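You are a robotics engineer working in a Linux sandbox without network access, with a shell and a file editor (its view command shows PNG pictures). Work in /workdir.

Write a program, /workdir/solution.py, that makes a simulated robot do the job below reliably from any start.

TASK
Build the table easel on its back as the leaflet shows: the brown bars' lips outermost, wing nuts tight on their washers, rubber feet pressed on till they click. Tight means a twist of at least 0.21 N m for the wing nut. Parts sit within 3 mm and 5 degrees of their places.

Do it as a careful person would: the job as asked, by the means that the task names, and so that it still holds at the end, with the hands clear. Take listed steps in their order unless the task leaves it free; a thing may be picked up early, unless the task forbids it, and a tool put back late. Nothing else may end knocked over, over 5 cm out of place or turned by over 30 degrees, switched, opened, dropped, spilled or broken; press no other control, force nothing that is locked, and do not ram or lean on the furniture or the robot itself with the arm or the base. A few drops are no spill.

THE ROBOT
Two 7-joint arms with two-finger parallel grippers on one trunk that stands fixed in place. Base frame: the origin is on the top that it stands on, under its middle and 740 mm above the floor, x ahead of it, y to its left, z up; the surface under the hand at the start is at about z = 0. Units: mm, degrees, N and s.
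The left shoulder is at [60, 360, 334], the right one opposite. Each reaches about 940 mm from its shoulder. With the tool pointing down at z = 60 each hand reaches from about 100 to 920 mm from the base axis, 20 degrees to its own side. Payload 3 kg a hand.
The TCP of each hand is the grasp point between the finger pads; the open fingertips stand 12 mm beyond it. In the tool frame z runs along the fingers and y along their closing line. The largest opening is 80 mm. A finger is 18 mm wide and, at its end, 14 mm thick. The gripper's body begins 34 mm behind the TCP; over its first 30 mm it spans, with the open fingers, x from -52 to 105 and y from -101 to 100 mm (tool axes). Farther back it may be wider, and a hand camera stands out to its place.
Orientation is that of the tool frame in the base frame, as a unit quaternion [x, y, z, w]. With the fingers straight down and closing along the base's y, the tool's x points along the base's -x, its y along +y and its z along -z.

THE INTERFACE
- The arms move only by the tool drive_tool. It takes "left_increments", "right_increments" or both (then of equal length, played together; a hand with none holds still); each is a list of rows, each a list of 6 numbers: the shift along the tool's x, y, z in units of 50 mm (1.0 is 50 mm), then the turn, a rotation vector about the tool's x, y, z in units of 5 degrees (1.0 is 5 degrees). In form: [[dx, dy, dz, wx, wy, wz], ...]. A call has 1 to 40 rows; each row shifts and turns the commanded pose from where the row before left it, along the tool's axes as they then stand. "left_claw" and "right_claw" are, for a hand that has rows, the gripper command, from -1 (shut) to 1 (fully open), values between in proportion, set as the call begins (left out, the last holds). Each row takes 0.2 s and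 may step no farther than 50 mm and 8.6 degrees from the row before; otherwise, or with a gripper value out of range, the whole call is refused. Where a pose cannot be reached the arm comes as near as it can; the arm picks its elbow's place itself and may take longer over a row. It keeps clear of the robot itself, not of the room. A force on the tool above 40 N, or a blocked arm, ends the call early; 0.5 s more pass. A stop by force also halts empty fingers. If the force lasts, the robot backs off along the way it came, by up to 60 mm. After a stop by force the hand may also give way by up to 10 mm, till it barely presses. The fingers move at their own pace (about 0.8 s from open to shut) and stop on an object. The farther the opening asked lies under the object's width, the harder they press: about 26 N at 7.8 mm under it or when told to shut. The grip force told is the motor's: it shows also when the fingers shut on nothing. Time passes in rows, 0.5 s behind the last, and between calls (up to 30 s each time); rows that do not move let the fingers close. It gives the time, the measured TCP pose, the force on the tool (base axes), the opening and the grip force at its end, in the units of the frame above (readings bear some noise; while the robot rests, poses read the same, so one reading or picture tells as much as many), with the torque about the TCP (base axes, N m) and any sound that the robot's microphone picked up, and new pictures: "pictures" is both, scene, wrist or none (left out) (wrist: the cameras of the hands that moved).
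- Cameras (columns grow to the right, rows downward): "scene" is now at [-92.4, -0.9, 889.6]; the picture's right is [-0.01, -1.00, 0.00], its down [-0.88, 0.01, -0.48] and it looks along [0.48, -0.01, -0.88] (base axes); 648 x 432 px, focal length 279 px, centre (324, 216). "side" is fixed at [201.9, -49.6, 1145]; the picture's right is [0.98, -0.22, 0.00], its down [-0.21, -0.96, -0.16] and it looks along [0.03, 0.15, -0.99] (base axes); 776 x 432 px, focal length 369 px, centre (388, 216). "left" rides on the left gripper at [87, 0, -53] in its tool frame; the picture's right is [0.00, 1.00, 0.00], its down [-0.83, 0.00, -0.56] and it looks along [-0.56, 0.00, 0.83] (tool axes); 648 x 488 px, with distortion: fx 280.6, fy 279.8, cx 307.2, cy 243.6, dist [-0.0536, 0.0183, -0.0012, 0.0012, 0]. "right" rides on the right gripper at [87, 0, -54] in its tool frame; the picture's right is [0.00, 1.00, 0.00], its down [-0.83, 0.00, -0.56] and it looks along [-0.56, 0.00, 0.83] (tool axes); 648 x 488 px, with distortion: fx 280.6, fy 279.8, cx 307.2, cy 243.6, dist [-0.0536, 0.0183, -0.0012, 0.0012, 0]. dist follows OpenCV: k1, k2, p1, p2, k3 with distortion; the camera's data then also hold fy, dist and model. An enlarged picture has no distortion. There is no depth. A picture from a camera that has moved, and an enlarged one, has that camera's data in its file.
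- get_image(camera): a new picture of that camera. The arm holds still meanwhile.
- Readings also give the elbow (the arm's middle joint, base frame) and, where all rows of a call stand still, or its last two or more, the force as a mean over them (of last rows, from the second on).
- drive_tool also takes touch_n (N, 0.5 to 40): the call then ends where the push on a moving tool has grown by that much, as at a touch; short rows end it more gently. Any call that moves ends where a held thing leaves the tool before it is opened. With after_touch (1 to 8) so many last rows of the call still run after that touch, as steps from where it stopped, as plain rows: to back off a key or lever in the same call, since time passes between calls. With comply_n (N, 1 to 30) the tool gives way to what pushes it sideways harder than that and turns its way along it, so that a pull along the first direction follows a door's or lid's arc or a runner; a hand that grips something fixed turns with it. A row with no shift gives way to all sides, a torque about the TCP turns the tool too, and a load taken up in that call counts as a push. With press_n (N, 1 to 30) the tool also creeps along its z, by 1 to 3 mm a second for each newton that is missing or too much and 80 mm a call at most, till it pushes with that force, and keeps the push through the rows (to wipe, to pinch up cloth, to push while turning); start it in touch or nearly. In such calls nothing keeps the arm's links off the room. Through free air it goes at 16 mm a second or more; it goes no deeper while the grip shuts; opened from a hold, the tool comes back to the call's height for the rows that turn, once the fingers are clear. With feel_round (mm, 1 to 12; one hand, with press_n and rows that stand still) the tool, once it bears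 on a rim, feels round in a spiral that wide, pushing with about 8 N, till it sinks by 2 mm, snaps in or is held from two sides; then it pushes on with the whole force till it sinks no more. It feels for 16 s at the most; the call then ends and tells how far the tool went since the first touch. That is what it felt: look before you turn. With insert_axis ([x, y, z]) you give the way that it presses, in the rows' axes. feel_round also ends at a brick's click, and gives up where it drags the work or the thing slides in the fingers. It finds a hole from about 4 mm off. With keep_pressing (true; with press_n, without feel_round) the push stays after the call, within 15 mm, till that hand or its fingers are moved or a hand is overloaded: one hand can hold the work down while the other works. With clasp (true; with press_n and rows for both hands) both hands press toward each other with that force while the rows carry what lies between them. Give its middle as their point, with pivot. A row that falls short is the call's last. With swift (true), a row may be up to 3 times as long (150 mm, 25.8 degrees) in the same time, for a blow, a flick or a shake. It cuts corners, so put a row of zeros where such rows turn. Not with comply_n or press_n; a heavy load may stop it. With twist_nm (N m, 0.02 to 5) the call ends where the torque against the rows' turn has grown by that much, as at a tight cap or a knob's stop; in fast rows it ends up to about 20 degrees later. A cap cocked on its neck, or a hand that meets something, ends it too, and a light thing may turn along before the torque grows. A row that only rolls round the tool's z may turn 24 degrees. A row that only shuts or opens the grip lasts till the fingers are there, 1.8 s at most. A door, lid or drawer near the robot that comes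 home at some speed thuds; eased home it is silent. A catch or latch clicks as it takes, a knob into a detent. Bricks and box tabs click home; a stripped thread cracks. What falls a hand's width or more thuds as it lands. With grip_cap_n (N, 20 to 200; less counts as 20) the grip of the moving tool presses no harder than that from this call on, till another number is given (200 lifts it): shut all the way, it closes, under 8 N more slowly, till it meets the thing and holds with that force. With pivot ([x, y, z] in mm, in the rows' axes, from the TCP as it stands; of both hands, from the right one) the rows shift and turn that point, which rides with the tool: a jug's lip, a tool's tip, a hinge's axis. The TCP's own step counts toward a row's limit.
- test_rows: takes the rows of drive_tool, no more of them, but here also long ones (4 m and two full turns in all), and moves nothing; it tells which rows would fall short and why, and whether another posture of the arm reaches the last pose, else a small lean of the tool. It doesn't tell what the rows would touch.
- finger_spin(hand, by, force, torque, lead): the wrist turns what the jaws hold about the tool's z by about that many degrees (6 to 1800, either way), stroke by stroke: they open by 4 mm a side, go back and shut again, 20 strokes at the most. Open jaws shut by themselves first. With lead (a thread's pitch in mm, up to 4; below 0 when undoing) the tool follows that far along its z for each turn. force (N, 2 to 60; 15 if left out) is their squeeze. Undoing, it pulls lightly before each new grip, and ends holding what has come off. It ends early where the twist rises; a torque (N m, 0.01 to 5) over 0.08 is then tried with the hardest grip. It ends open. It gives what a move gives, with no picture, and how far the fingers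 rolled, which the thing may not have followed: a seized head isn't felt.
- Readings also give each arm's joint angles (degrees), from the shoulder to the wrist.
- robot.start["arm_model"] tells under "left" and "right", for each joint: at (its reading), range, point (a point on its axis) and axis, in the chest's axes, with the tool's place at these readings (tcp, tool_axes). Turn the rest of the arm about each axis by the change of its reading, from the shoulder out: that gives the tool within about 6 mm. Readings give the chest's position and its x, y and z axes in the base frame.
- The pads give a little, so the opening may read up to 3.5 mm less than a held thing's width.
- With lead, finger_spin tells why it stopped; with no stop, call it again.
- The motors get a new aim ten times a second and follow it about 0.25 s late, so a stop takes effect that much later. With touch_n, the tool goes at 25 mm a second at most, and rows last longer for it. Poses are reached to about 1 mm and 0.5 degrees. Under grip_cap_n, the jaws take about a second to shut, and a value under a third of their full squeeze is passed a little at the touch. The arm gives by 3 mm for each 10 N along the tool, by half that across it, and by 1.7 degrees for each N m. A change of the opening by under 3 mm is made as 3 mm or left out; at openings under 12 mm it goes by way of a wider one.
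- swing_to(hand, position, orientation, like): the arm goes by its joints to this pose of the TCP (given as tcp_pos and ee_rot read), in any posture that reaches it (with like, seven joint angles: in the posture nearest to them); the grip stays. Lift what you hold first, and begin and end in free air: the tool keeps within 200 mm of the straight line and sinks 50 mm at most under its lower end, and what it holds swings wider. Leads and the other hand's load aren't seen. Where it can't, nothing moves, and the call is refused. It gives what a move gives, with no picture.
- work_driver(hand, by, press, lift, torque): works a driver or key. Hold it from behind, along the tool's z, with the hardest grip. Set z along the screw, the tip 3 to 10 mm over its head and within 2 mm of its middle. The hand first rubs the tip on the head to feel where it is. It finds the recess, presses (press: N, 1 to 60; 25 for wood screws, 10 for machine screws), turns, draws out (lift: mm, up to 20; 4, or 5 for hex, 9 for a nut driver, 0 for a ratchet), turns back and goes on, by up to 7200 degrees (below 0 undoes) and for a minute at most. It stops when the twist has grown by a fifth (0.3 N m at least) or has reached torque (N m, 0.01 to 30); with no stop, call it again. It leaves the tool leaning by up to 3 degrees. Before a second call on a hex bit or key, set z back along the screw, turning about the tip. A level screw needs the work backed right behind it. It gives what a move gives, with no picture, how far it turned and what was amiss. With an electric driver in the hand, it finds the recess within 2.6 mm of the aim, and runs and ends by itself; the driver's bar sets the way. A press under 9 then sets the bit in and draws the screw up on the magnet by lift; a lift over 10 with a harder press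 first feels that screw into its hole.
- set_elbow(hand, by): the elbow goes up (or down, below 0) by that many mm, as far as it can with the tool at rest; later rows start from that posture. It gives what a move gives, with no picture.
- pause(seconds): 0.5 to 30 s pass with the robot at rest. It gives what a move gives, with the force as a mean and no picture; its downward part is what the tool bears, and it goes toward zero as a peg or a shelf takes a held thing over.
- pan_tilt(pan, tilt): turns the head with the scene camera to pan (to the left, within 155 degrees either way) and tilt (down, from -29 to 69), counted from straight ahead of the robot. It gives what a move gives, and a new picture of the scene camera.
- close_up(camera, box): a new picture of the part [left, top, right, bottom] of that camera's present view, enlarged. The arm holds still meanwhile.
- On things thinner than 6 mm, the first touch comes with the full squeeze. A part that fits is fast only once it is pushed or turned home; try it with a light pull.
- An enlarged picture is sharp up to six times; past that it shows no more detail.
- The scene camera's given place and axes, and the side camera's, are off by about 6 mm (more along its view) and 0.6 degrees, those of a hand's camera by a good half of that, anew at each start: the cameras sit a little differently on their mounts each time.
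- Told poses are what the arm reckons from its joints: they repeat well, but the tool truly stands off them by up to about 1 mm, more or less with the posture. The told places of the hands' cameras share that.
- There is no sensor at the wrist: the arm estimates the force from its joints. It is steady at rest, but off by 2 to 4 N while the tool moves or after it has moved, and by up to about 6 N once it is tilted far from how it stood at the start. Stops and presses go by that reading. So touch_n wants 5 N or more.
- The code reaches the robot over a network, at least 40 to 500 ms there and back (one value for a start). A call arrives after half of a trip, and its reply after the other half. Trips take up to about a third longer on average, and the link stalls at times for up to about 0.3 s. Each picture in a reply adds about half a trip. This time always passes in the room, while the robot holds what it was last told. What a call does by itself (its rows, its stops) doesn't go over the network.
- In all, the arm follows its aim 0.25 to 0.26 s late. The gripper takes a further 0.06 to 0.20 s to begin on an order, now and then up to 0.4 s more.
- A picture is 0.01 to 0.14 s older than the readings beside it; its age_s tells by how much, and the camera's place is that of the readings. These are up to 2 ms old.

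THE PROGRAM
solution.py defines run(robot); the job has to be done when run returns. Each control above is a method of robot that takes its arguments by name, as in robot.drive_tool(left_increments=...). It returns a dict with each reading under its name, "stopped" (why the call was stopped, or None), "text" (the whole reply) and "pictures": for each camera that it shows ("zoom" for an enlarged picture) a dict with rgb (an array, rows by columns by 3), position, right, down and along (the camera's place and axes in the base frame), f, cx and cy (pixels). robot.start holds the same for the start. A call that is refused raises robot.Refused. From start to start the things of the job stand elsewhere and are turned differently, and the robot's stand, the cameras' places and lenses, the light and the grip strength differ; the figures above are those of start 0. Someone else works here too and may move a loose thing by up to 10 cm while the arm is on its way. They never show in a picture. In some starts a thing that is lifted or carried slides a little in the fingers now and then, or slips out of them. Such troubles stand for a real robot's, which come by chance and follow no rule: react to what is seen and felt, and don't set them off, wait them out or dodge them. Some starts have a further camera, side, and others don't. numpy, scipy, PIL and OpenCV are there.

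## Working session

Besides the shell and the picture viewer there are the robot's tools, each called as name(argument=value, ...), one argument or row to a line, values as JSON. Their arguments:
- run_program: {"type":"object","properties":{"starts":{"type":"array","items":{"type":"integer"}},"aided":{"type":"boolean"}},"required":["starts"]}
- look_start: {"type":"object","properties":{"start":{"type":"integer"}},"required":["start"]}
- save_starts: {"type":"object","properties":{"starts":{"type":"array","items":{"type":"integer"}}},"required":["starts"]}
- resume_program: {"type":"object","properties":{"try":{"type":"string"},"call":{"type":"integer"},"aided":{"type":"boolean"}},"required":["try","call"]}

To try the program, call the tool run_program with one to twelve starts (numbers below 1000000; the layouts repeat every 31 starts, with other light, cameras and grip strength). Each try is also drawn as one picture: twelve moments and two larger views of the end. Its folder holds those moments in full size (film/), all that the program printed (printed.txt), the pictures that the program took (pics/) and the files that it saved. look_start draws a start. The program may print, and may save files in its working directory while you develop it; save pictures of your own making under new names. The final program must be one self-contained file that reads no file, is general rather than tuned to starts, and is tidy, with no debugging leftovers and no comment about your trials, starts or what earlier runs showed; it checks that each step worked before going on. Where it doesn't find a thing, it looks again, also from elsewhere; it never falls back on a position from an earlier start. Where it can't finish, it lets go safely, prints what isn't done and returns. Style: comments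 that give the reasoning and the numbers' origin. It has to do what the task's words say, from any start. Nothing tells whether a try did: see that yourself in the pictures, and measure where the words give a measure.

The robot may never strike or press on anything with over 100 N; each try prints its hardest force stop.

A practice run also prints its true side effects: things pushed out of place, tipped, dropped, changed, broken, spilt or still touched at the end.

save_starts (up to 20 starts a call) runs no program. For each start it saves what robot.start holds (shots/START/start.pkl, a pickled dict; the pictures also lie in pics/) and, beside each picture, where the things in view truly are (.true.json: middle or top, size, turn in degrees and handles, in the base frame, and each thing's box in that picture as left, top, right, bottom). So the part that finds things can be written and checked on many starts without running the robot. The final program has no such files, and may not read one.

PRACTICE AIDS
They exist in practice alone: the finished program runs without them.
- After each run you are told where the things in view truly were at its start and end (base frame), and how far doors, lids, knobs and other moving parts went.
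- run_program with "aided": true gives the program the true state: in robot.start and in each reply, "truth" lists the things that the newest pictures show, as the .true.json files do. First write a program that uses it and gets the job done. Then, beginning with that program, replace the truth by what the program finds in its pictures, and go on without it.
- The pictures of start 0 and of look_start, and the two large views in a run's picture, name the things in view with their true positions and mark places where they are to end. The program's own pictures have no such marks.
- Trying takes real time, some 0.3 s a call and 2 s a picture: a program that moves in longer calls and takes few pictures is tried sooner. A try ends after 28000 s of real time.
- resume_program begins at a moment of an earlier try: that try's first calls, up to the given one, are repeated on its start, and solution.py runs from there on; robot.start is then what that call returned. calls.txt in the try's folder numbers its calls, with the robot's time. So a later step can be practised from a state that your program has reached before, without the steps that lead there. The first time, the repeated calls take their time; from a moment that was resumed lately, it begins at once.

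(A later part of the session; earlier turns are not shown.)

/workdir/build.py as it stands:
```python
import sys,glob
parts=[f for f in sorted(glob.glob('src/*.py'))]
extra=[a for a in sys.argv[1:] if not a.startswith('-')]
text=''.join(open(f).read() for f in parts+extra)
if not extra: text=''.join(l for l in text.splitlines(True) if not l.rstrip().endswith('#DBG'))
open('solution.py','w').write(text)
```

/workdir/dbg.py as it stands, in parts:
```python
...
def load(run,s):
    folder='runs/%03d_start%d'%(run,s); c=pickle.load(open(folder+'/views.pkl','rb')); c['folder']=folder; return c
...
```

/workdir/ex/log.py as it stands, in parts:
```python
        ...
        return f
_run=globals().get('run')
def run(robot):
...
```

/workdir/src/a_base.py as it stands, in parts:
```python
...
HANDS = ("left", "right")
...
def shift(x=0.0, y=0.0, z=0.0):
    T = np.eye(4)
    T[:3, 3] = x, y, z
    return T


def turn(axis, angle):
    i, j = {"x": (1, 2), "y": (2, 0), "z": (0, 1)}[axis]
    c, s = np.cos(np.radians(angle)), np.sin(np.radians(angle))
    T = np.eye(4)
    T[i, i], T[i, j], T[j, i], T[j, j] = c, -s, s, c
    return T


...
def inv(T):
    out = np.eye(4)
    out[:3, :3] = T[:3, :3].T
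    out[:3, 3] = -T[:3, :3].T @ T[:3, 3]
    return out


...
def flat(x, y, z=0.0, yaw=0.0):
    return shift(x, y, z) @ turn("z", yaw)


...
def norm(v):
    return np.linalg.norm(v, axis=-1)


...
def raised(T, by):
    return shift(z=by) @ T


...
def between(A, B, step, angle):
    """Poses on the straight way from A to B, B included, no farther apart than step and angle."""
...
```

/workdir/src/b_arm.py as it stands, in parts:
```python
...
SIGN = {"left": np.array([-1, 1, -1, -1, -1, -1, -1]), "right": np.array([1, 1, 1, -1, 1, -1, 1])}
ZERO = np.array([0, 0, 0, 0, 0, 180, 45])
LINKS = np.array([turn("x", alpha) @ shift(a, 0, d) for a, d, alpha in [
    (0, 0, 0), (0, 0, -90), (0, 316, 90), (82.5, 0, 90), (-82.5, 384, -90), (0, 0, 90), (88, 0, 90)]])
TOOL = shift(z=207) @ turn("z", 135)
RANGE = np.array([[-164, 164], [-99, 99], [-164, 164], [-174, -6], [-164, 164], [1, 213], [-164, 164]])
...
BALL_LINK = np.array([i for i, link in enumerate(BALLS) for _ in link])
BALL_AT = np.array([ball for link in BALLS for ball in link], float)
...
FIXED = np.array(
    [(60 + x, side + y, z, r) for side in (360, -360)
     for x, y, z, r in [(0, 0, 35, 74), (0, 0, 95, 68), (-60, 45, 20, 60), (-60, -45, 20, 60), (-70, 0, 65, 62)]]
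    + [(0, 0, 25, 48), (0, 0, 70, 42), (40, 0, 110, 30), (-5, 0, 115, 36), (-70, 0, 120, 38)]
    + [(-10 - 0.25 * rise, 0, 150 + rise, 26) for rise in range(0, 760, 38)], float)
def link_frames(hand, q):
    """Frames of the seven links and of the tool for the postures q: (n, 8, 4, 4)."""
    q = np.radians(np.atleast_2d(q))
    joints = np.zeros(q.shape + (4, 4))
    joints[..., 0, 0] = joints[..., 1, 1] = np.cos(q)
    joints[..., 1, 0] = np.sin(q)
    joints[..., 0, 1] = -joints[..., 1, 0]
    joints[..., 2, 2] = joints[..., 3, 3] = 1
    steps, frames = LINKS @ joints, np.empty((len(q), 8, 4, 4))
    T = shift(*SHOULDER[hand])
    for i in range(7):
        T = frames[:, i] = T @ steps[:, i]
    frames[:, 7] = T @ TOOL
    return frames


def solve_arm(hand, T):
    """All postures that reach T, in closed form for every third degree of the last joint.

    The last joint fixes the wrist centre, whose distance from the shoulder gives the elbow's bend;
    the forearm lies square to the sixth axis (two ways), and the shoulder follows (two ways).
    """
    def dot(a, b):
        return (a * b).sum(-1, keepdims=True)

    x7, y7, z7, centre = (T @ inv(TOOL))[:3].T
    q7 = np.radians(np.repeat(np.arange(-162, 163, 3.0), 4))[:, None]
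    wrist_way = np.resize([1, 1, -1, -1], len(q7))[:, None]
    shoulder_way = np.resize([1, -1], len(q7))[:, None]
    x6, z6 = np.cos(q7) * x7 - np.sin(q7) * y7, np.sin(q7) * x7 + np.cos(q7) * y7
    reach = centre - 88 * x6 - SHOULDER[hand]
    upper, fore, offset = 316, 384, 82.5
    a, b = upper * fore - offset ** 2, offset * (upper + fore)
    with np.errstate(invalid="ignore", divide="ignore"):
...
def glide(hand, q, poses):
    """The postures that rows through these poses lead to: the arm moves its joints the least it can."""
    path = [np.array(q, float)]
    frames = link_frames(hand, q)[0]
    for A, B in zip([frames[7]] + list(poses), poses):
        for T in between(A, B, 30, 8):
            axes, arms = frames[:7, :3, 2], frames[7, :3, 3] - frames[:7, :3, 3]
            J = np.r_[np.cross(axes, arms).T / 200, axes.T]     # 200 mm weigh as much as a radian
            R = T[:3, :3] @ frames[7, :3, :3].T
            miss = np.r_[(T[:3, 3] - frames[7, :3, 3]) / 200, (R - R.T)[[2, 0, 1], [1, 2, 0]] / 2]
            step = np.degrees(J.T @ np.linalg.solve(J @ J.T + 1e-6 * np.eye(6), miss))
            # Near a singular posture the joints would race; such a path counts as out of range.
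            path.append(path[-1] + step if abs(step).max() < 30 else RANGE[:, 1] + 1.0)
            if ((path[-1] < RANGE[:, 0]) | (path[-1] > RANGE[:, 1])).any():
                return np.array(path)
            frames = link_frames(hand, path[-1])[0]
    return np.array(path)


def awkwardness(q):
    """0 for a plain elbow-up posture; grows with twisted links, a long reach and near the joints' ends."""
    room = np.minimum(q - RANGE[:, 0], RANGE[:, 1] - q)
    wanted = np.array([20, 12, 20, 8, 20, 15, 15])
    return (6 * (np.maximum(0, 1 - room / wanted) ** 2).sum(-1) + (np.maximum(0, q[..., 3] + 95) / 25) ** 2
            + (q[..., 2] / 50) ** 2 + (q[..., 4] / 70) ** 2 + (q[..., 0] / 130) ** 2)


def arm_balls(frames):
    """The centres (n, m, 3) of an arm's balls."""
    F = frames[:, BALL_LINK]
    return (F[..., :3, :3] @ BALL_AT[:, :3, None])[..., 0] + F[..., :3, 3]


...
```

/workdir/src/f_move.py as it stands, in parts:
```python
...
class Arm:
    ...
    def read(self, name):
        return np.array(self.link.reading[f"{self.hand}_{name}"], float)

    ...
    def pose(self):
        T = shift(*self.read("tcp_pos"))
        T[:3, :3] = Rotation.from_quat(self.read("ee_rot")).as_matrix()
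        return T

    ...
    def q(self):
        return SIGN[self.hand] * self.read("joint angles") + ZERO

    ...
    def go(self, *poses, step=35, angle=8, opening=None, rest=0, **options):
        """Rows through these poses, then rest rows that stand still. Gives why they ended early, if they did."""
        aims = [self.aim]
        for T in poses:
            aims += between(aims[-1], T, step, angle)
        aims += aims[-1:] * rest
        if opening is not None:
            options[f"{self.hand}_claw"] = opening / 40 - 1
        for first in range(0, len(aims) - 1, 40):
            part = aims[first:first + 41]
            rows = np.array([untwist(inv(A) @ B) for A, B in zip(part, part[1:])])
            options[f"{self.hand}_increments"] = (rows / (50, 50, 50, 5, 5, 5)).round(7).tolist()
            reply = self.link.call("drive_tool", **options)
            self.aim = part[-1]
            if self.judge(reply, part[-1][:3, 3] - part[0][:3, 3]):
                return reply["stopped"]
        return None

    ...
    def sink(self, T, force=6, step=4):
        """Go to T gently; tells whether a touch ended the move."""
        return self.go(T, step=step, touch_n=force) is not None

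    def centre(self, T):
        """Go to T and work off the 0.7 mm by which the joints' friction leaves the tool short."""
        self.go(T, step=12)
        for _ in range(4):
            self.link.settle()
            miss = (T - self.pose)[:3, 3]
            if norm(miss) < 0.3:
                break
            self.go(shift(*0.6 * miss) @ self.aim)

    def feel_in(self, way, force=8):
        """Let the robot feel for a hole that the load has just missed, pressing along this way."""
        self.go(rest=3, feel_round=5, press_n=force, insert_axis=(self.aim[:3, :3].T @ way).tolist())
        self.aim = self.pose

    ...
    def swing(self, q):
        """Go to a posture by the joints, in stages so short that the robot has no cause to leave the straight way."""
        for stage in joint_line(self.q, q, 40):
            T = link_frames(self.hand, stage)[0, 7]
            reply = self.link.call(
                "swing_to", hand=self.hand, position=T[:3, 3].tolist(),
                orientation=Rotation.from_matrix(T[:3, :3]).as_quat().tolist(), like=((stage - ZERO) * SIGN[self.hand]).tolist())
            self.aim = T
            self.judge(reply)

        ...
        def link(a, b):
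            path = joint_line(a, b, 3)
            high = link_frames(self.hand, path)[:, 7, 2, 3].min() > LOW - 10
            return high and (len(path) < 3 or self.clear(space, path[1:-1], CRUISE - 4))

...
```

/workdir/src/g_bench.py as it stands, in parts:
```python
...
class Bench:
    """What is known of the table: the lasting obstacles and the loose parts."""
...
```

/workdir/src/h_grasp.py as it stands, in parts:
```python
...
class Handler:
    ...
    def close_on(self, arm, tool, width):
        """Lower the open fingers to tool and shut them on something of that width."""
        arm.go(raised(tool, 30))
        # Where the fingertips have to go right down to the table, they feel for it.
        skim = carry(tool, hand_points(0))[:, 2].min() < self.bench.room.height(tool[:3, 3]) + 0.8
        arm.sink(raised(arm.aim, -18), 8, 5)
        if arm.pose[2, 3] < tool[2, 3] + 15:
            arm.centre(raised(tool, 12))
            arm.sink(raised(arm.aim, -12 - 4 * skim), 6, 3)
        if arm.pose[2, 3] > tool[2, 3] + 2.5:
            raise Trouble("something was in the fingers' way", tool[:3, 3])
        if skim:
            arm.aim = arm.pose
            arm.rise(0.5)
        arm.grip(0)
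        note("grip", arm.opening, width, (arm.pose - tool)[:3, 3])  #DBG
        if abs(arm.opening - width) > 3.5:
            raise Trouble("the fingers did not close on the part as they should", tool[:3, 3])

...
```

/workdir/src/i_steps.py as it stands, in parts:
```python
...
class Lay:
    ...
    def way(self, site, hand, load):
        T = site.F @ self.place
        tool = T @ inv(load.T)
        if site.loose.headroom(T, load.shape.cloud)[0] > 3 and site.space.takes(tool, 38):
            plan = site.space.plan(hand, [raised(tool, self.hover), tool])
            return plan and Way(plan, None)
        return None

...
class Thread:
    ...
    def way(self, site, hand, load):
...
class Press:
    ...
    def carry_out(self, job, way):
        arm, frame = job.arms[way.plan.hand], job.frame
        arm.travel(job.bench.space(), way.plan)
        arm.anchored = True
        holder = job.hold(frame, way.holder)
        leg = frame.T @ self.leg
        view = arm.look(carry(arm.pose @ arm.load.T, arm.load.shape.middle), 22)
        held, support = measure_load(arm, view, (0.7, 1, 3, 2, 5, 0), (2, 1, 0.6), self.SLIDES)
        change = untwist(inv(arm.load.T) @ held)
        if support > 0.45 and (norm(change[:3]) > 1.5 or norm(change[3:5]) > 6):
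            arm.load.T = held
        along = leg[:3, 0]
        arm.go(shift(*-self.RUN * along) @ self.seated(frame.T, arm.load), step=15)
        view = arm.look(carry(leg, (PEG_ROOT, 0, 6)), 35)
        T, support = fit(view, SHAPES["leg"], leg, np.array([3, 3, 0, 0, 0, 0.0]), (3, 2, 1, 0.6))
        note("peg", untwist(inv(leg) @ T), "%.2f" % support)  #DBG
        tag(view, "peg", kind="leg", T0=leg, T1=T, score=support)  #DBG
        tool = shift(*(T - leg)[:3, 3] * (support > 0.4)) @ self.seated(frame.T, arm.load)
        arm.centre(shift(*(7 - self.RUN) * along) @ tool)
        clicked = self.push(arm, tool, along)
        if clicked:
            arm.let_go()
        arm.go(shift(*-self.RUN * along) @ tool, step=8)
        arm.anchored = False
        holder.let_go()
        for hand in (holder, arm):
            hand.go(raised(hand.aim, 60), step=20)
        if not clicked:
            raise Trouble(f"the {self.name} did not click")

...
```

```bash
cd /workdir && python - <<'E'
p='src/b_arm.py'; s=open(p).read()
a=s.index("    path = [np.array(q, float)]"); b=s.index("def awkwardness")
s=s[:a]+'''    path = [np.array(q, float)]
    frames = link_frames(hand, q)[0]
    for T in [T for A, B in zip([frames[7]] + list(poses), poses) for T in between(A, B, 25, 8)]:
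        for _ in range(6):
            axes, arms = frames[:7, :3, 2], frames[7, :3, 3] - frames[:7, :3, 3]
            J = np.r_[np.cross(axes, arms).T / 200, axes.T]     # 200 mm weigh as much as a radian
            R = T[:3, :3] @ frames[7, :3, :3].T
            miss = np.r_[(T[:3, 3] - frames[7, :3, 3]) / 200, (R - R.T)[[2, 0, 1], [1, 2, 0]] / 2]
            step = np.degrees(J.T @ np.linalg.solve(J @ J.T + 1e-3 * np.eye(6), miss))
            path.append(path[-1] + step / max(1, abs(step).max() / 10))
            frames = link_frames(hand, path[-1])[0]
            if abs(step).max() < 10 and norm(J @ np.radians(step) - miss) < 0.005:
                break
        else:
            path.append(RANGE[:, 1] + 1.0)      # by a singular posture the joints would race; that counts as out of range
        if ((path[-1] < RANGE[:, 0]) | (path[-1] > RANGE[:, 1])).any():
            break
    return np.array(path)


'''+s[b:]
open(p,'w').write(s)
p='ex/log.py'; s=open(p).read()
s=s.replace("_run=globals().get('run')","""_sv=Bench.survey
def _survey(self):
    _sv(self)
    if 'extra' not in STATE: STATE['extra']=dict(parts=[(p.kind,p.T.copy(),p.score) for p in self.parts],heights=self.room.heights[::4,::4].copy(),tall=self.room.tall,table=self.table[::4,::4].copy())
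Bench.survey=_survey
_run=globals().get('run')""")
open(p,'w').write(s)
E
python - <<'E'
import os; os.chdir('/workdir')
import sys; sys.path.insert(0,'.')
from dbg import *
for h,q,d in(('left',[-55,9,15,-165,-24,174,-122],55),('left',[-12,10,-19,-165,31,174,43],55),('right',[18,3,45,-166,-10,168,58],-56)):
    T=link_frames(h,q)[0,7]; p=glide(h,q,[raised(T,d)]); print(len(p),p[-1].round())
E
cat ex/sv.py; python build.py ex/log.py
```

```text
6 [ -63.   -6.   32. -167.   10.  163. -146.]
8 [  -2.   -7.  -42. -168.  -16.  163.   76.]
7 [  40.   18.   13. -159.  -53.  175.   90.]

def main(robot):
    link=Link(robot); b=Bench(link); b.survey()
    STATE['extra']=dict(parts=[(p.kind,p.T) for p in b.parts],heights=b.room.heights[::4,::4],tall=b.room.tall)
    for p in b.parts: note(p.kind,p.middle,round(heading(p.T[:,0])),round(lean(p.T)))
    arm=link.arms['right']
    for i in range(3):
        arm.go(shift(20,-30,0)@arm.aim); note('aim',untwist(inv(arm.aim)@arm.pose))
        for j in range(3): link.call('pause',seconds=.5); note('   ',untwist(inv(arm.aim)@arm.pose))
```

run_program(
  starts=[124],
)

```text
start 124: the program ran to its end; ended at 242 s after 180 calls; force stops 0; side effects: te leg1 is still touched; picture: runs/027_start124/film.png
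truly, at the start (base frame, mm): easel back frame middle [207.0, 146.0, 25.0], turned -34.0 degrees; easel leg middle [370.0, 345.0, 6.0], turned -11.0 degrees; easel leg middle [354.0, 415.0, 6.0], turned 3.0 degrees; easel mast middle [413.0, 478.0, 6.0], turned -170.0 degrees; canvas ledge middle [419.0, -198.0, 16.0], turned -93.0 degrees; top clamp bar middle [482.0, -211.0, 12.0], turned -108.0 degrees; easel washer middle [242.0, -142.0, 18.0], turned 90.0 degrees; easel washer middle [242.0, -194.0, 18.0], turned 90.0 degrees; easel washer middle [242.0, -246.0, 18.0], turned 90.0 degrees; easel washer middle [242.0, -298.0, 18.0], turned 90.0 degrees; wing nut middle [379.0, -18.0, 9.0], turned -94.0 degrees; wing nut middle [512.0, -343.0, 9.0], turned -103.0 degrees; wing nut middle [450.0, -319.0, 9.0], turned -179.0 degrees; wing nut middle [207.0, -368.0, 9.0], turned 138.0 degrees; rubber foot middle [102.0, -181.0, 10.0], turned 97.0 degrees; rubber foot middle [187.0, -60.0, 10.0], turned 169.0 degrees
truly, at the end (base frame, mm): easel back frame middle [324.0, 80.0, 25.0], turned 60.0 degrees; easel leg middle [258.0, 90.0, 20.0], turned -8.0 degrees; easel leg middle [372.0, 625.0, 372.0], turned -141.0 degrees; easel mast middle [342.0, 113.0, 20.0], turned 60.0 degrees; canvas ledge middle [419.0, -198.0, 16.0], turned -93.0 degrees; top clamp bar middle [482.0, -211.0, 12.0], turned -108.0 degrees; easel washer middle [242.0, -142.0, 18.0], turned 90.0 degrees; easel washer middle [242.0, -194.0, 18.0], turned 90.0 degrees; easel washer middle [242.0, -246.0, 18.0], turned 90.0 degrees; easel washer middle [242.0, -298.0, 18.0], turned 90.0 degrees; wing nut middle [379.0, -18.0, 9.0], turned -94.0 degrees; wing nut middle [512.0, -343.0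, 9.0], turned -103.0 degrees; wing nut middle [450.0, -319.0, 9.0], turned -179.0 degrees; wing nut middle [207.0, -368.0, 9.0], turned 138.0 degrees; rubber foot middle [102.0, -181.0, 10.0], turned 97.0 degrees; rubber foot middle [187.0, -60.0, 10.0], turned 169.0 degrees
```

```bash
cd /workdir && sed -n '/STEP/,$p' runs/027_start124/log.txt | cut -c1-200 | head -70
```

```text
53 60 STEP mast
53 60 move frame right [325.  80.   0.] 59.99999999999999
57 81 locate frame 0.84 [-0.4  -1.02  0.  ] 0
70 97 grip 21.7 22 [ 0.21 -0.44 -0.2 ]
77 109 fetch mast left [413.86 478.17   6.  ] costs 0.0 0.0 0.1
81 114 locate mast 0.86 [-1.38 -0.11  0.  ] 0
94 130 grip 19.0 20 [-0.13  0.22  0.2 ]
100 147 in hand mast [ 0.58 -0.05  0.12 -0.02  0.31 -0.02] 0.89
100 147 locate frame 0.84 [-0.99  0.3   0.  ] 0
111 160 left to go 0.01002444410630332
115 164 laid mast [ 0.08  0.63  0.8   0.01 -0.05 -0.08] 1.1 0.94
115 164 STEP first leg
115 164 fetch first leg left [370.22 345.06   6.  ] costs 0.0 0.4 0.6
119 169 locate leg 0.81 [ 0.29  0.14 -0.  ] 0
129 182 grip 16.9 18 [-0.56  0.17  0.2 ]
134 188 in hand leg [-1.13  0.11  0.11 -0.01  0.21 -0.04] 0.92
134 188 locate frame 0.82 [-0.88  0.09  0.  ] 0
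145 202 left to go 0.10378616564260668
149 206 laid first leg [ 0.65  0.5   0.82 -0.03  0.15  0.07] 1.4 0.84
149 206 STEP second leg
149 206 fetch second leg left [354.52 414.99   6.  ] costs 0.8 0.0 0.1
153 215 locate leg 0.90 [-0.67 -0.25 -0.  ] 0
166 230 grip 16.9 18 [-0.05 -0.37 -0.3 ]
169 233 TROUBLE the robot refused swing_to
171 234 TROUBLE the robot refused swing_to
173 235 TROUBLE the robot refused swing_to
174 235 TROUBLE the robot refused swing_to
175 235 TROUBLE the robot refused swing_to
176 235 TROUBLE the robot refused swing_to
177 235 TROUBLE the robot refused swing_to
178 235 TROUBLE the robot refused swing_to
180 242 RESULT 2 19 the robot refused swing_to
180 242 END cpu 34
```

```bash
cd /workdir && sed -n '150,171p' runs/027_start124/spy.txt | cut -c1-520 | sed 's/M\[[^]]*\]//'
```

```text
150 212.1 drive_tool {'left_increments': '24x'} | l p[414.4, 414.8, 114.3] F[-1.2, -0.1, 0.5]  o31.0 q[-86, -72, 92, 156, 84, 72, 119] left joints allow a turn about the tool's z of: [330.0, 0.0]
151 213.6 drive_tool {'left_claw': -0.15, 'left_increments': '1x'} | l p[414.4, 414.8, 114.4] F[-1.1, 0.0, 0.6]  o34.0 q[-86, -72, 92, 156, 84, 72, 119] left joints allow a turn about the tool's z of: [330.0, 0.0]
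152 214.8 pause {'seconds': 0.6} 
153 214.8 close_up {'camera': 'left', 'box': [52, 95, 559, 477]} | l pNone FNone MNone oNone q[] 
154 216.5 drive_tool {'left_increments': '3x'} | l p[413.7, 414.7, 43.7] F[-0.2, -0.1, 1.3]  o34.0 q[-92, -73, 106, 154, 96, 68, 116] left joints allow a turn about the tool's z of: [320.0, 0.0]
155 218.0 drive_tool {'touch_n': 8, 'left_increments': '4x'} | l p[413.6, 415.2, 26.3] F[-1.8, 0.1, 1.6]  o34.0 q[-94, -73, 109, 152, 99, 66, 115] left joints allow a turn about the tool's z of: [320.0, 0.0]
156 218.8 drive_tool {'left_increments': '1x'} | l p[413.6, 415.1, 26.5] F[-1.8, 0.0, 1.7]  o34.0 q[-94, -73, 109, 152, 99, 66, 115] left joints allow a turn about the tool's z of: [320.0, 0.0]
157 220.1 pause {'seconds': 0.6} 
158 221.0 drive_tool {'left_increments': '1x'} | l p[413.6, 415.1, 26.5] F[-1.9, -0.2, 1.8]  o34.0 q[-94, -73, 109, 152, 99, 66, 115] left joints allow a turn about the tool's z of: [320.0, 0.0]
159 222.2 pause {'seconds': 0.6} 
160 223.1 drive_tool {'left_increments': '1x'} | l p[414.6, 414.6, 26.4] F[-2.0, 0.2, 1.6]  o34.0 q[-94, -73, 109, 152, 99, 66, 115] left joints allow a turn about the tool's z of: [320.0, 0.0]
161 224.3 pause {'seconds': 0.6} 
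162 225.2 drive_tool {'left_increments': '1x'} | l p[414.5, 414.6, 26.4] F[-1.9, 0.0, 1.7]  o34.0 q[-94, -73, 109, 152, 99, 66, 115] left joints allow a turn about the tool's z of: [320.0, 0.0]
163 226.4 pause {'seconds': 0.6} 
164 227.3 drive_tool {'left_increments': '1x'} | l p[414.5, 414.9, 25.3] F[-1.9, -0.7, 1.8]  o34.0 q[-94, -73, 109, 152, 99, 66, 115] left joints allow a turn about the tool's z of: [320.0, 0.0]
165 228.8 drive_tool {'touch_n': 6, 'left_increments': '4x'} | l p[414.2, 414.5, 13.6] F[-0.4, 0.6, 2.0]  o34.0 q[-95, -74, 111, 152, 101, 66, 114] left joints allow a turn about the tool's z of: [320.0, 0.0]
166 230.0 drive_tool {'left_claw': -1.0, 'left_increments': '1x'} | l p[414.3, 414.4, 13.7] F[-0.7, 0.5, 1.8]  o16.9 q[-95, -74, 111, 152, 101, 65, 115] left joints allow a turn about the tool's z of: [320.0, 0.0]
167 231.3 drive_tool {'left_increments': '3x'} | l p[414.2, 414.7, 33.5] F[-1.0, -0.1, -0.9]  o16.9 q[-93, -73, 108, 153, 98, 67, 116] left joints allow a turn about the tool's z of: [320.0, 0.0]
168 232.6 drive_tool {'left_increments': '3x'} | l p[414.2, 414.8, 77.3] F[-0.9, -0.5, -0.2]  o16.9 q[-89, -72, 100, 155, 91, 69, 117] left joints allow a turn about the tool's z of: [320.0, 0.0]
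169 swing_to {'hand': 'left', 'position': [474.21, 452.96, 118.69], 'orientation': [1.0, 0.06, 0.02, -0.0], 'like': [-99.39, -76.1, 93.39, 145.99, 87.1, 75.36, 121.43]} REFUSED it found no way there; nothing moved
170 234.1 drive_tool {'left_increments': '2x'} | l p[414.1, 414.5, 95.4] F[-0.6, 1.0, 0.6]  o16.9 q[-88, -71, 96, 156, 88, 70, 118] left joints allow a turn about the tool's z of: [330.0, 0.0]
171 swing_to {'hand': 'left', 'position': [465.44, 342.03, 240.85], 'orientation': [0.99, -0.03, 0.09, 0.04], 'like': [-59.9, -43.53, 63.85, 154.5, 58.48, 52.36, 136.88]} REFUSED it found no way there; nothing moved
```

```bash
cd /workdir && python - <<'E'
from dbg import *
s=pickle.load(open('shots/0/start.pkl','rb')); m=s['arm_model']
for h in HANDS:
    J=m[h]['joints'] if 'joints' in m[h] else m[h]
    print(h,[(j['at'],j['range']) for j in J] if isinstance(J,list) else J)
    q=SIGN[h]*np.array(s[h+'_joint angles'])+ZERO; print(q,link_frames(h,q)[0,7][:3].round(2).tolist())
E
sed -n '140,150p' runs/027_start124/spy.txt | cut -c1-200 | sed 's/M\[[^]]*\]//' | tail -4
```

```text
left {'at': [6.1, -7.32, 4.31, 136.16, 0.72, 51.2, 10.01], 'range': [[-164.0, 164.0], [-99.0, 99.0], [-164.0, 164.0], [6.0, 174.0], [-164.0, 164.0], [-33.0, 179.0], [-209.0, 119.0]], 'point': [[60.0, 360.0, 0.0], [60.0, 360.0, 0.0], [19.9, 364.3, 313.5], [100.4, 349.4, 323.9], [445.8, 287.9, 147.3], [445.8, 287.9, 147.3], [532.4, 272.8, 40.2]], 'axis': [[0.0, 0.0, -1.0], [0.1062, 0.9943, 0.0], [0.1268, -0.0135, -0.9918], [0.1801, 0.9836, 0.0096], [-0.7671, 0.1343, 0.6273], [0.1723, 0.9851, -0.0002], [0.0009, 0.0001, 1.0]], 'slides': [False, False, False, False, False, False, False], 'tcp': [532.3, 272.8, -59.8], 'tool_axes': [[-1.0, -0.0016, 0.0009], [-0.0016, 1.0, -0.0001], [-0.0009, -0.0001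, -1.0]]}
[  -6.1   -7.3   -4.3 -136.2   -0.7  128.8   35. ] [[-1.0, -0.0, -0.0, 531.99], [-0.0, 1.0, 0.0, 272.93], [0.0, 0.0, -1.0, 273.66]]
right {'at': [4.48, -3.34, 6.04, 126.69, 0.43, 56.65, 10.26], 'range': [[-164.0, 164.0], [-99.0, 99.0], [-164.0, 164.0], [6.0, 174.0], [-164.0, 164.0], [-33.0, 179.0], [-209.0, 119.0]], 'point': [[60.0, -360.0, 0.0], [60.0, -360.0, 0.0], [41.6, -361.4, 315.5], [122.6, -346.4, 320.3], [482.7, -280.5, 178.0], [482.7, -280.5, 178.0], [569.3, -264.7, 70.9]], 'axis': [[0.0, 0.0, 1.0], [-0.0781, 0.9969, 0.0], [-0.0581, -0.0046, 0.9983], [-0.1824, 0.9832, -0.0061], [0.8218, 0.1491, -0.55], [-0.1784, 0.984, 0.0002], [-0.0003, 0.0001, -1.0]], 'slides': [False, False, False, False, False, False, False], 'tcp': [569.2, -264.7, -29.1], 'tool_axes': [[-1.0, -0.0003, 0.0003], [-0.0003, 1.0, 0.0001], [-0.0003, 0.0001, -1.0]]}
[   4.5   -3.3    6.  -126.7    0.4  123.3   55.3] [[-1.0, 0.0, -0.0, 569.02], [0.0, 1.0, -0.0, -265.05], [0.0, -0.0, -1.0, 304.4]]
147 205.0 drive_tool {'left_increments': '5x'} | l p[273.9, 108.4, 113.4] F[-0.4, -0.1, 1.0]  o31.0 q[38, -7, 13, 168, 4, 19, 95] left joints allow a turn about the tool's z of: [32
148 206.2 pause {'seconds': 0.6} 
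149 206.2 close_up {'camera': 'left', 'box': [0, 0, 648, 488]} | l pNone FNone MNone oNone q[] 
150 212.1 drive_tool {'left_increments': '24x'} | l p[414.4, 414.8, 114.3] F[-1.2, -0.1, 0.5]  o31.0 q[-86, -72, 92, 156, 84, 72, 119] left joints allow a turn about the tool's z 
```

```bash
cd /workdir && python - <<'E'
p='src/b_arm.py'; s=open(p).read()
s=s.replace('ZERO = np.array([0, 0, 0, 0, 0, 180, 45])','ZERO = {"left": np.array([0, 0, 0, 0, 0, 180, -45]), "right": np.array([0, 0, 0, 0, 0, 180, 45])}')
s=s.replace('TOOL = shift(z=207) @ turn("z", 135)','TOOL = {"left": flat(0, 0, 207, -135), "right": flat(0, 0, 207, 135)}')
s=s.replace('T @ TOOL\n','T @ TOOL[hand]\n').replace('inv(TOOL)','inv(TOOL[hand])')
open(p,'w').write(s)
p='src/f_move.py'; s=open(p).read()
s=s.replace('self.read("joint angles") + ZERO','self.read("joint angles") + ZERO[self.hand]')
s=s.replace('''                orientation=Rotation.from_matrix(T[:3, :3]).as_quat().tolist(), like=((stage - ZERO) * SIGN[self.hand]).tolist())''','''                orientation=Rotation.from_matrix(T[:3, :3]).as_quat().tolist(),
                like=((stage - ZERO[self.hand]) * SIGN[self.hand]).tolist())''')
a=s.index("    def centre(self"); b=s.index("    def feel_in")
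s=s[:a]+'''    def centre(self, T, way=(0, 0, 1)):
        """Go to T and work off the 0.7 mm by which the joints' friction leaves the tool beside a line along way."""
        self.go(T, step=12, rest=2)
        for _ in range(4):
            miss = np.cross(way, np.cross((T - self.pose)[:3, 3], way))
            if norm(miss) < 0.35:
                break
            self.go(shift(*0.6 * miss) @ self.aim, rest=2)

'''+s[b:]
s=s.replace('''            self.aim = part[-1]
''','''            self.aim, self.link.still = part[-1], rest > 1
''')
open(p,'w').write(s)
p='src/i_steps.py'; s=open(p).read()
s=s.replace("arm.centre(shift(*(7 - self.RUN) * along) @ tool)","arm.centre(shift(*(7 - self.RUN) * along) @ tool, along)")
open(p,'w').write(s)
p='src/h_grasp.py'; s=open(p).read()
a=s.index("        arm.sink(raised(arm.aim, -18), 8, 5)"); b=s.index("        if arm.pose[2, 3] > tool[2, 3] + 2.5:")
s=s[:a]+'''        arm.sink(raised(tool, -4 * skim), 7, 4)
'''+s[b:]
open(p,'w').write(s)
p='dry.py'; s=open(p).read()
s=s.replace("-ZERO)","-ZERO[h])").replace("+ZERO;","+ZERO[hand];")
open(p,'w').write(s)
E
grep -n "ZERO\|TOOL" src/*.py dry.py | grep -v "^src/b_arm.py:[0-9]*:#" | cut -c1-150; python build.py ex/log.py
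```

```text
src/b_arm.py:8:ZERO = {"left": np.array([0, 0, 0, 0, 0, 180, -45]), "right": np.array([0, 0, 0, 0, 0, 180, 45])}
src/b_arm.py:11:TOOL = {"left": flat(0, 0, 207, -135), "right": flat(0, 0, 207, 135)}
src/b_arm.py:48:    frames[:, 7] = T @ TOOL[hand]
src/b_arm.py:61:    x7, y7, z7, centre = (T @ inv(TOOL[hand]))[:3].T
src/f_move.py:63:        return SIGN[self.hand] * self.read("joint angles") + ZERO[self.hand]
src/f_move.py:143:                like=((stage - ZERO[self.hand]) * SIGN[self.hand]).tolist())
dry.py:14:            T=link_frames(h,s.q[h])[0,7]; r.update({h+'_tcp_pos':T[:3,3],h+'_ee_rot':Rotation.from_matrix(T[:3,:3]).as_quat(),h+'_joint angl
dry.py:24:    def swing_to(s,hand,like,**k): s.q[hand]=np.array(like)*SIGN[hand]+ZERO[hand]; s.n['swing']+=1; return s.reply()
```

run_program(
  starts=[124,130],
)

```text
start 124: the program ran to its end; ended at 829 s after 448 calls; force stops 0; side effects: none; picture: runs/028_start124/film.png
truly, at the start (base frame, mm): easel back frame middle [207.0, 146.0, 25.0], turned -34.0 degrees; easel leg middle [370.0, 345.0, 6.0], turned -11.0 degrees; easel leg middle [354.0, 415.0, 6.0], turned 3.0 degrees; easel mast middle [413.0, 478.0, 6.0], turned -170.0 degrees; canvas ledge middle [419.0, -198.0, 16.0], turned -93.0 degrees; top clamp bar middle [482.0, -211.0, 12.0], turned -108.0 degrees; easel washer middle [242.0, -142.0, 18.0], turned 90.0 degrees; easel washer middle [242.0, -194.0, 18.0], turned 90.0 degrees; easel washer middle [242.0, -246.0, 18.0], turned 90.0 degrees; easel washer middle [242.0, -298.0, 18.0], turned 90.0 degrees; wing nut middle [379.0, -18.0, 9.0], turned -94.0 degrees; wing nut middle [512.0, -343.0, 9.0], turned -103.0 degrees; wing nut middle [450.0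, -319.0, 9.0], turned -179.0 degrees; wing nut middle [207.0, -368.0, 9.0], turned 138.0 degrees; rubber foot middle [102.0, -181.0, 10.0], turned 97.0 degrees; rubber foot middle [187.0, -60.0, 10.0], turned 169.0 degrees
truly, at the end (base frame, mm): easel back frame middle [276.0, 119.0, 25.0], turned 30.0 degrees; easel leg middle [223.0, 160.0, 20.0], turned 26.0 degrees; easel leg middle [285.0, 53.0, 20.0], turned 1.0 degrees; easel mast middle [309.0, 138.0, 20.0], turned 30.0 degrees; canvas ledge middle [200.0, 76.0, 42.0], turned -60.0 degrees; top clamp bar middle [352.0, 162.0, 38.0], turned -60.0 degrees; easel washer middle [163.0, 141.0, 39.0], turned -113.0 degrees; easel washer middle [237.0, 11.0, 39.0], turned 33.0 degrees; easel washer middle [333.0, 194.0, 39.0], turned 30.0 degrees; easel washer middle [370.0, 130.0, 39.0], turned 29.0 degrees; wing nut middle [163.0, 141.0, 54.0], turned -63.0 degrees; wing nut middle [512.0, -343.0, 9.0], turned -103.0 degrees; wing nut middle [450.0, -319.0, 9.0], turned -179.0 degrees; wing nut middle [207.0, -368.0, 9.0], turned 138.0 degrees; rubber foot middle [102.0, -181.0, 10.0], turned 97.0 degrees; rubber foot middle [187.0, -60.0, 10.0], turned 169.0 degrees

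start 130: the program ran to its end; ended at 931 s after 501 calls; force stops 0; side effects: none; picture: runs/028_start130/film.png
truly, at the start (base frame, mm): easel back frame middle [212.0, 180.0, 25.0], turned -21.0 degrees; easel leg middle [319.0, 406.0, 6.0], turned 7.0 degrees; easel leg middle [343.0, 468.0, 6.0], turned -2.0 degrees; easel mast middle [253.0, 553.0, 6.0], turned -8.0 degrees; canvas ledge middle [368.0, -256.0, 16.0], turned 90.0 degrees; top clamp bar middle [96.0, -175.0, 12.0], turned -51.0 degrees; easel washer middle [192.0, -92.0, 18.0], turned 90.0 degrees; easel washer middle [192.0, -144.0, 18.0], turned 90.0 degrees; easel washer middle [192.0, -196.0, 18.0], turned 90.0 degrees; easel washer middle [192.0, -248.0, 18.0], turned 90.0 degrees; wing nut middle [300.0, -72.0, 18.0], turned 74.0 degrees; wing nut middle [262.0, -367.0, 9.0], turned 10.0 degrees; wing nut middle [244.0, -187.0, 18.0], turned -146.0 degrees; rubber foot middle [366.0, 1.0, 10.0], turned 86.0 degrees; rubber foot middle [280.0, -290.0, 10.0], turned 104.0 degrees; easel leaflet middle [509.0, 123.0, 133.0], turned -90.0 degrees
truly, at the end (base frame, mm): easel back frame middle [220.0, 83.0, 25.0], turned -119.0 degrees; easel leg middle [286.0, 74.0, 20.0], turned -98.0 degrees; easel leg middle [179.0, 135.0, 20.0], turned -143.0 degrees; easel mast middle [202.0, 50.0, 20.0], turned -119.0 degrees; canvas ledge middle [263.0, 159.0, 42.0], turned 151.0 degrees; top clamp bar middle [177.0, 7.0, 38.0], turned 151.0 degrees; easel washer middle [328.0, 123.0, 39.0], turned -125.0 degrees; easel washer middle [197.0, 196.0, 39.0], turned -121.0 degrees; easel washer middle [209.0, -11.0, 39.0], turned -117.0 degrees; easel washer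 middle [145.0, 25.0, 39.0], turned 60.0 degrees; wing nut middle [308.0, 16.0, 9.0], turned -18.0 degrees; wing nut middle [300.0, -72.0, 18.0], turned 74.0 degrees; wing nut middle [262.0, -367.0, 9.0], turned 10.0 degrees; wing nut middle [244.0, -187.0, 18.0], turned -146.0 degrees; rubber foot middle [366.0, 1.0, 10.0], turned 86.0 degrees; rubber foot middle [280.0, -290.0, 10.0], turned 104.0 degrees
```

```bash
cd /workdir && sed -n '/STEP ledge/,$p' runs/028_start124/log.txt | cut -c1-150 | head -120
```

```text
128 200 STEP ledge
128 200 fetch ledge right [ 416.96 -198.74   16.  ] costs 0.0 0.0 0.2
133 213 locate ledge 0.88 [1.76 0.53 0.  ] 0
136 218 grip 23.4 24 [ 0.38 -0.79 -1.  ]
141 224 in hand ledge [ 0.49  0.17 -0.13 -0.14  0.27  0.12] 0.59
141 224 locate frame 0.82 [ 0.09 -0.95 -0.  ] 0
144 229 left to go 0.481236920127067
148 233 laid ledge [-1.49 -0.95  0.47 -0.05  0.22 -0.52] 2.4 0.71
148 233 STEP top bar
148 233 fetch top bar right [ 479.99 -212.17   12.  ] costs 0.0 0.0 0.2
152 239 locate bar 0.96 [1.5 0.7 0. ] 0
155 244 grip 23.2 24 [-0.09  0.57 -0.2 ]
160 253 in hand bar [-0.61 -0.24 -0.13  0.02 -0.48 -0.26] 0.85
160 253 locate frame 0.78 [ 0.21  0.73 -0.  ] 0
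167 263 left to go -0.026438099674528814
171 267 laid top bar [ 0.28  0.12 -0.24 -0.07 -0.18 -0.08] 0.5 0.58
171 267 STEP washer 1
171 267 fetch washer 1 left [ 239.89 -141.69   17.02] costs 0.0 0.3 1.6
176 283 locate washer 0.81 [ 1.16 -0.1   0.  ] 0
179 287 grip 16.7 17 [ 0.04 -0.01 -0.6 ]
184 296 in hand washer [ 0.49  0.    0.14  0.17 -1.4  -0.  ] 0.98
185 296 stud [ 0.02 -0.35] 0.92
192 306 depth 9.84991929575365
196 310 threaded washer 1 [-0.47  0.42 -0.11 -0.02 -0.63 -0.  ] 1.00
196 310 STEP washer 2
196 310 fetch washer 2 left [ 239.53 -194.43   17.02] costs 0.0 0.3 0.2
200 317 locate washer 0.82 [1.54 0.84 0.  ] 0
203 322 grip 16.7 17 [-0.17 -0.62 -0.4 ]
208 329 in hand washer [ 0.69 -0.02  0.11  0.4  -1.17 -0.  ] 0.91
209 329 stud [ 1.24 -0.24] 0.91
212 333 depth 2.048430096606758
213 336 felt [ 0.2  -1.22  9.95]
217 340 threaded washer 2 [-0.25 -0.33  0.06 -0.09 -0.62  0.  ] 1.00
217 340 STEP washer 3
217 340 fetch washer 3 left [ 239.45 -246.67   17.02] costs 0.0 0.3 1.0
221 345 locate washer 0.81 [1.87 0.94 0.  ] 0
224 350 grip 16.7 17 [ 0.48  0.42 -0.8 ]
229 357 in hand washer [ 0.81  0.03  0.15 -0.28 -1.41  0.  ] 0.93
230 357 stud [-0.39  0.23] 0.86
237 368 depth 9.550850547065586
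241 372 threaded washer 3 [-0.41  0.18 -0.1   0.01 -0.51  0.  ] 1.00
241 372 STEP washer 4
241 372 fetch washer 4 right [ 238.94 -299.13   17.02] costs 0.0 6.5 0.1
248 382 locate washer 0.81 [2.21 1.25 0.  ] 0
251 387 grip 16.7 17 [-0.05 -0.01 -0.3 ]
260 406 in hand washer [ 1.32  0.1   0.21  0.04 -1.35  0.  ] 0.94
261 406 stud [0.49 0.17] 0.90
264 412 depth 9.949805367456875
268 416 threaded washer 4 [-0.55  0.31 -0.21  0.27 -0.38 -0.  ] 1.00
268 416 STEP nut 1
268 416 move frame left [275. 120.   0.] 29.999999999999996
276 461 locate frame 0.79 [ 0.69 -0.59  0.  ] 0
279 466 grip 21.7 22 [-0.29  0.39 -0.5 ]
286 478 fetch nut 1 right [379.4  -18.     8.85] costs 0.0 0.1 0.3
291 491 locate nut 0.85 [-0.91 -0.46 -0.  ] 0
294 496 grip 12.0 12 [ 1.11  0.06 -0.3 ]
299 502 in hand nut [-1.73  0.06  0.67 -0.   11.26  0.45] 0.67
300 502 stud [ 0.69 -2.03] 0.78
304 507 depth -0.8620522694619908
305 524 felt [4.13 4.49 3.64]
309 529 threaded nut 1 [  0.57  -0.23   0.58   0.06   0.56 -14.29] 0.31
309 529 STEP tightening nut 1
314 546 locate frame 0.69 [-4.26  1.77 -0.  ] 0
317 551 grip 19.2 18.5 [-0.15  0.19 -0.4 ]
321 561 nut [ -0.45  -0.81   0.17   0.     0.   176.98] 0.94
323 563 TROUBLE the right arm fell short or met something
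326 568 STEP tightening nut 1
331 577 locate frame 0.76 [-0.04  0.01 -0.  ] 0
334 582 grip 19.2 18.5 [-0.56 -0.79  0.  ]
340 592 TROUBLE the right arm fell short or met something
342 596 STEP tightening nut 1
347 608 locate frame 0.75 [-0.47  0.06  0.  ] 0
350 613 grip 19.2 18.5 [ 0.01 -0.06 -0.4 ]
354 625 nut [ 0.5  -2.25  0.41  0.    0.   -3.25] 0.96
356 628 TROUBLE the right arm fell short or met something
358 631 STEP tightening nut 1
363 641 locate frame 0.76 [ 0.65  0.48 -0.  ] 0
366 646 grip 19.2 18.5 [-0.21 -0.23 -0.9 ]
375 658 nut [ -0.03  -1.3    0.55   0.     0.   176.47] 0.97
377 661 TROUBLE the right arm fell short or met something
379 665 STEP tightening nut 1
379 665 move frame left [275. 120.   0.] 29.999999999999996
384 705 locate frame 0.77 [0.32 0.24 0.  ] 0
387 710 grip 21.7 22 [ 0.01 -0.69 -0.4 ]
398 726 locate frame 0.78 [-0.21 -1.63 -0.  ] 0
401 731 grip 19.2 18.5 [-0.94 -0.14  0.  ]
405 742 nut [  0.27  -1.6    0.44   0.     0.   176.54] 0.99
407 745 TROUBLE the right arm fell short or met something
409 748 STEP tightening nut 1
418 761 locate frame 0.77 [ 0.14  0.03 -0.  ] 0
421 765 grip 19.2 18.5 [-0.19 -0.15 -0.7 ]
425 776 nut [ 0.37 -1.67  0.27  0.    0.   -3.19] 0.96
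427 779 TROUBLE the right arm fell short or met something
429 782 STEP tightening nut 1
434 793 locate frame 0.77 [ 0.49 -0.1  -0.  ] 0
437 797 grip 19.2 18.5 [-0.33  0.24  0.1 ]
441 808 nut [ 0.57 -1.26  0.38  0.    0.   -3.  ] 0.97
443 811 TROUBLE the right arm fell short or met something
445 814 STEP tightening nut 1
446 814 TROUBLE the robot refused swing_to
448 829 RESULT 10 19 the robot refused swing_to
448 829 END cpu 202
```

```bash
cd /workdir && grep -v "clue\|grip\|locate\|left to go\|tent" runs/028_start130/log.txt | cut -c1-130 | sed -n '/STEP washer 1/,$p'; grep TROUBLE runs/028_start130/log.txt | head -3
```

```text
189 329 STEP washer 1
189 329 move frame right [200. 120.   0.] 150.0
204 371 fetch washer 1 left [191.74 -90.28  17.02] costs 0.0 0.3 0.2
217 400 in hand washer [ 0.76 -0.02  0.15  0.17 -1.38 -0.  ] 0.92
218 400 stud [ 0.97 -0.42] 0.91
222 408 depth 10.650112810358614
226 413 threaded washer 1 [-0.34  0.22 -0.28 -0.07  0.35 -0.  ] 0.95
226 413 STEP washer 2
226 413 fetch washer 2 left [ 191.66 -142.6    17.02] costs 0.0 0.3 0.4
238 434 in hand washer [ 1.35 -0.02  0.2  -0.16 -1.65  0.  ] 0.98
239 434 stud [1.78 0.23] 0.94
242 439 depth 2.6484308828222183
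243 458 felt [-2.55 -5.02 10.65]
247 463 threaded washer 2 [-0.08 -0.33 -0.03  0.04 -0.08 -0.  ] 0.34
247 463 STEP washer 3
247 463 move frame right [225.  80.   0.] -120.00000000000001
262 507 fetch washer 3 left [ 191.56 -194.78   17.02] costs 0.0 0.3 0.2
275 539 in hand washer [ 1.11  0.    0.18 -0.34 -1.3  -0.  ] 0.99
276 539 stud [ 0.81 -0.08] 0.94
283 551 depth 10.446563421400612
287 556 threaded washer 3 [-0.6  -0.11 -0.21 -0.07 -0.54  0.  ] 1.00
287 556 STEP washer 4
287 556 fetch washer 4 left [ 191.43 -247.     17.02] costs 4.0 0.3 0.4
291 562 TROUBLE the washer was not where it had been
310 576 STEP washer 4
310 576 fetch washer 4 left [ 191.85 -247.     17.02] costs 4.0 0.3 0.4
315 598 TROUBLE the washer was not where it had been
332 613 STEP washer 4
332 613 fetch washer 4 left [ 191.95 -246.95   17.02] costs 4.0 0.3 0.4
337 634 TROUBLE the washer was not where it had been
352 647 STEP washer 4
352 647 fetch washer 4 left [ 192.01 -246.7    17.02] costs 4.0 0.3 0.4
357 667 TROUBLE the washer was not where it had been
373 683 STEP washer 4
373 683 move frame right [225.  80.   0.] -120.00000000000001
387 720 fetch washer 4 left [ 192.03 -246.75   17.02] costs 4.0 0.3 0.4
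392 736 TROUBLE the washer was not where it had been
408 750 STEP washer 4
408 750 fetch washer 4 left [ 192.26 -246.77   17.02] costs 6.0 0.3 0.4
419 778 TROUBLE the washer was not where it had been
435 795 STEP washer 4
435 795 fetch washer 4 left [ 192.07 -246.77   17.02] costs 7.2 0.5 0.3
448 829 in hand washer [-1.39 -0.01 -0.74  0.01  2.75 -0.  ] 0.76
449 829 stud [0.98 0.62] 0.88
456 841 depth 3.3952918840721864
457 859 felt [ 5.16 -2.31 11.9 ]
461 865 threaded washer 4 [-0.12  0.3  -0.18 -0.09 -0.1  -0.  ] 0.23
461 865 TROUBLE the washer 4 is not on its stud
469 876 STEP washer 4
500 927 TROUBLE no washer is to be seen
501 931 RESULT 8 19 no washer is to be seen
501 931 END cpu 59
291 562 TROUBLE the washer was not where it had been
315 598 TROUBLE the washer was not where it had been
337 634 TROUBLE the washer was not where it had been
```

```bash
cd /workdir && grep -n "out of reach\|REFUSED" runs/028_start1*/spy.txt | sed 's/F\[[^]]*\] M\[[^]]*\]//; s/right hand out of reach, approached as far as the arm can//' | cut -c15-330; python - <<'E'
from dbg import *
def Q(h,r): return SIGN[h]*np.array(r)+ZERO[h]
def pair(a,b):
    A=arm_balls(link_frames('right',Q('right',a)))[0]; B=arm_balls(link_frames('left',Q('left',b)))[0]; R=BALL_AT[:,3]
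    D=norm(A[:,None]-B[None])-R[:,None]-R[None]
    for k in D.argsort(None)[:40:13]:
        i,j=np.unravel_index(k,D.shape); print('%.0f'%D[i,j],'r',BALL_LINK[i],BALL_AT[i],A[i].round(),'l',BALL_LINK[j],BALL_AT[j],B[j].round())
    D=norm(A[:,None]-FIXED[None,:,:3])-R[:,None]-FIXED[:,3]; D[BALL_LINK<2]=999; i,j=np.unravel_index(D.argmin(),D.shape); print('fixed',D.min(),BALL_LINK[i],FIXED[j])
pair([59,18,18,136,-12,27,-59],[22,18,2,158,-3,4,-120])
E
```

```text
124/spy.txt:323:323 563.2 drive_tool {'right_increments': '4x'} | r p[157.8, 134.6, 95.5]  o17.9 q[59, 18, 18, 136, -12, 27, -59] : row 3 (row 3: the arm would meet the other arm; short by 0.0 mm and 12.0 degrees) / right joints allow a turn about the tool's z of: [0.0, -110.0]
124/spy.txt:356:356 628.1 drive_tool {'right_increments': '6x'} | r p[157.4, 136.4, 99.0]  o17.9 q[123, 23, -41, 135, 31, 31, -94] : row 5 (row 5: the arm would meet the other arm; short by 0.0 mm and 14.0 degrees) / right joints allow a turn about the tool's z of: [0.0, -110.0] / stops so far: 1
124/spy.txt:377:377 660.8 drive_tool {'right_increments': '6x'} | r p[156.2, 135.8, 98.0]  o17.9 q[60, 18, 18, 136, -12, 27, -64] : row 5 (row 5: the arm would meet the other arm; short by 0.0 mm and 14.0 degrees) / right joints allow a turn about the tool's z of: [0.0, -110.0] / stops so far: 1
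124/spy.txt:407:407 744.8 drive_tool {'right_increments': '6x'} | r p[162.8, 140.3, 97.1]  o17.9 q[81, 18, -3, 135, 1, 27, -73] : row 5 (row 5: the arm would meet the other arm; short by 0.0 mm and 16.0 degrees) / right joints allow a turn about the tool's z of: [0.0, -120.0] / stops so far: 1
124/spy.txt:427:427 778.6 drive_tool {'right_increments': '6x'} | r p[162.5, 140.3, 98.3]  o17.9 q[63, 18, 14, 135, -9, 27, -65] : row 5 (row 5: the arm would meet the other arm; short by 0.0 mm and 15.0 degrees) / right joints allow a turn about the tool's z of: [0.0, -120.0] / stops so far: 1
124/spy.txt:443:443 810.6 drive_tool {'right_increments': '6x'} | r p[160.5, 140.4, 99.4]  o17.9 q[89, 18, -10, 135, 6, 27, -60] : row 6 (row 6: the arm would meet the other arm; short by 0.0 mm and 17.0 degrees) / right joints allow a turn about the tool's z of: [180.0, -140.0] / stops so far: 1
124/spy.txt:446:446 swing_to {'hand': 'right', 'position': [193.22, 111.2, 242.8], 'orientation': [0.91, -0.4, -0.05, -0.13], 'like': [92.18, -8.43, -18.68, 148.01, 2.9, 23.89, -61.47]} REFUSED it found no way there; nothing moved
44 r 6 [55. 55. 84. 25.] [206. 200. 223.] l 5 [ 0.  0.  5. 50.] [318. 239. 232.]
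96 r 6 [35. 35. 82. 30.] [190. 177. 225.] l 4 [ 0. 35.  0. 50.] [336. 275. 232.]
109 r 7 [  0. -48. -86.  24.] [189. 176. 186.] l 4 [ 0. 35.  0. 50.] [336. 275. 232.]
119 r 7 [  0. -48. -54.  24.] [189. 176. 154.] l 4 [ 0. 35.  0. 50.] [336. 275. 232.]
fixed 59.16599802783166 7 [ 40.   0. 110.  30.]
```

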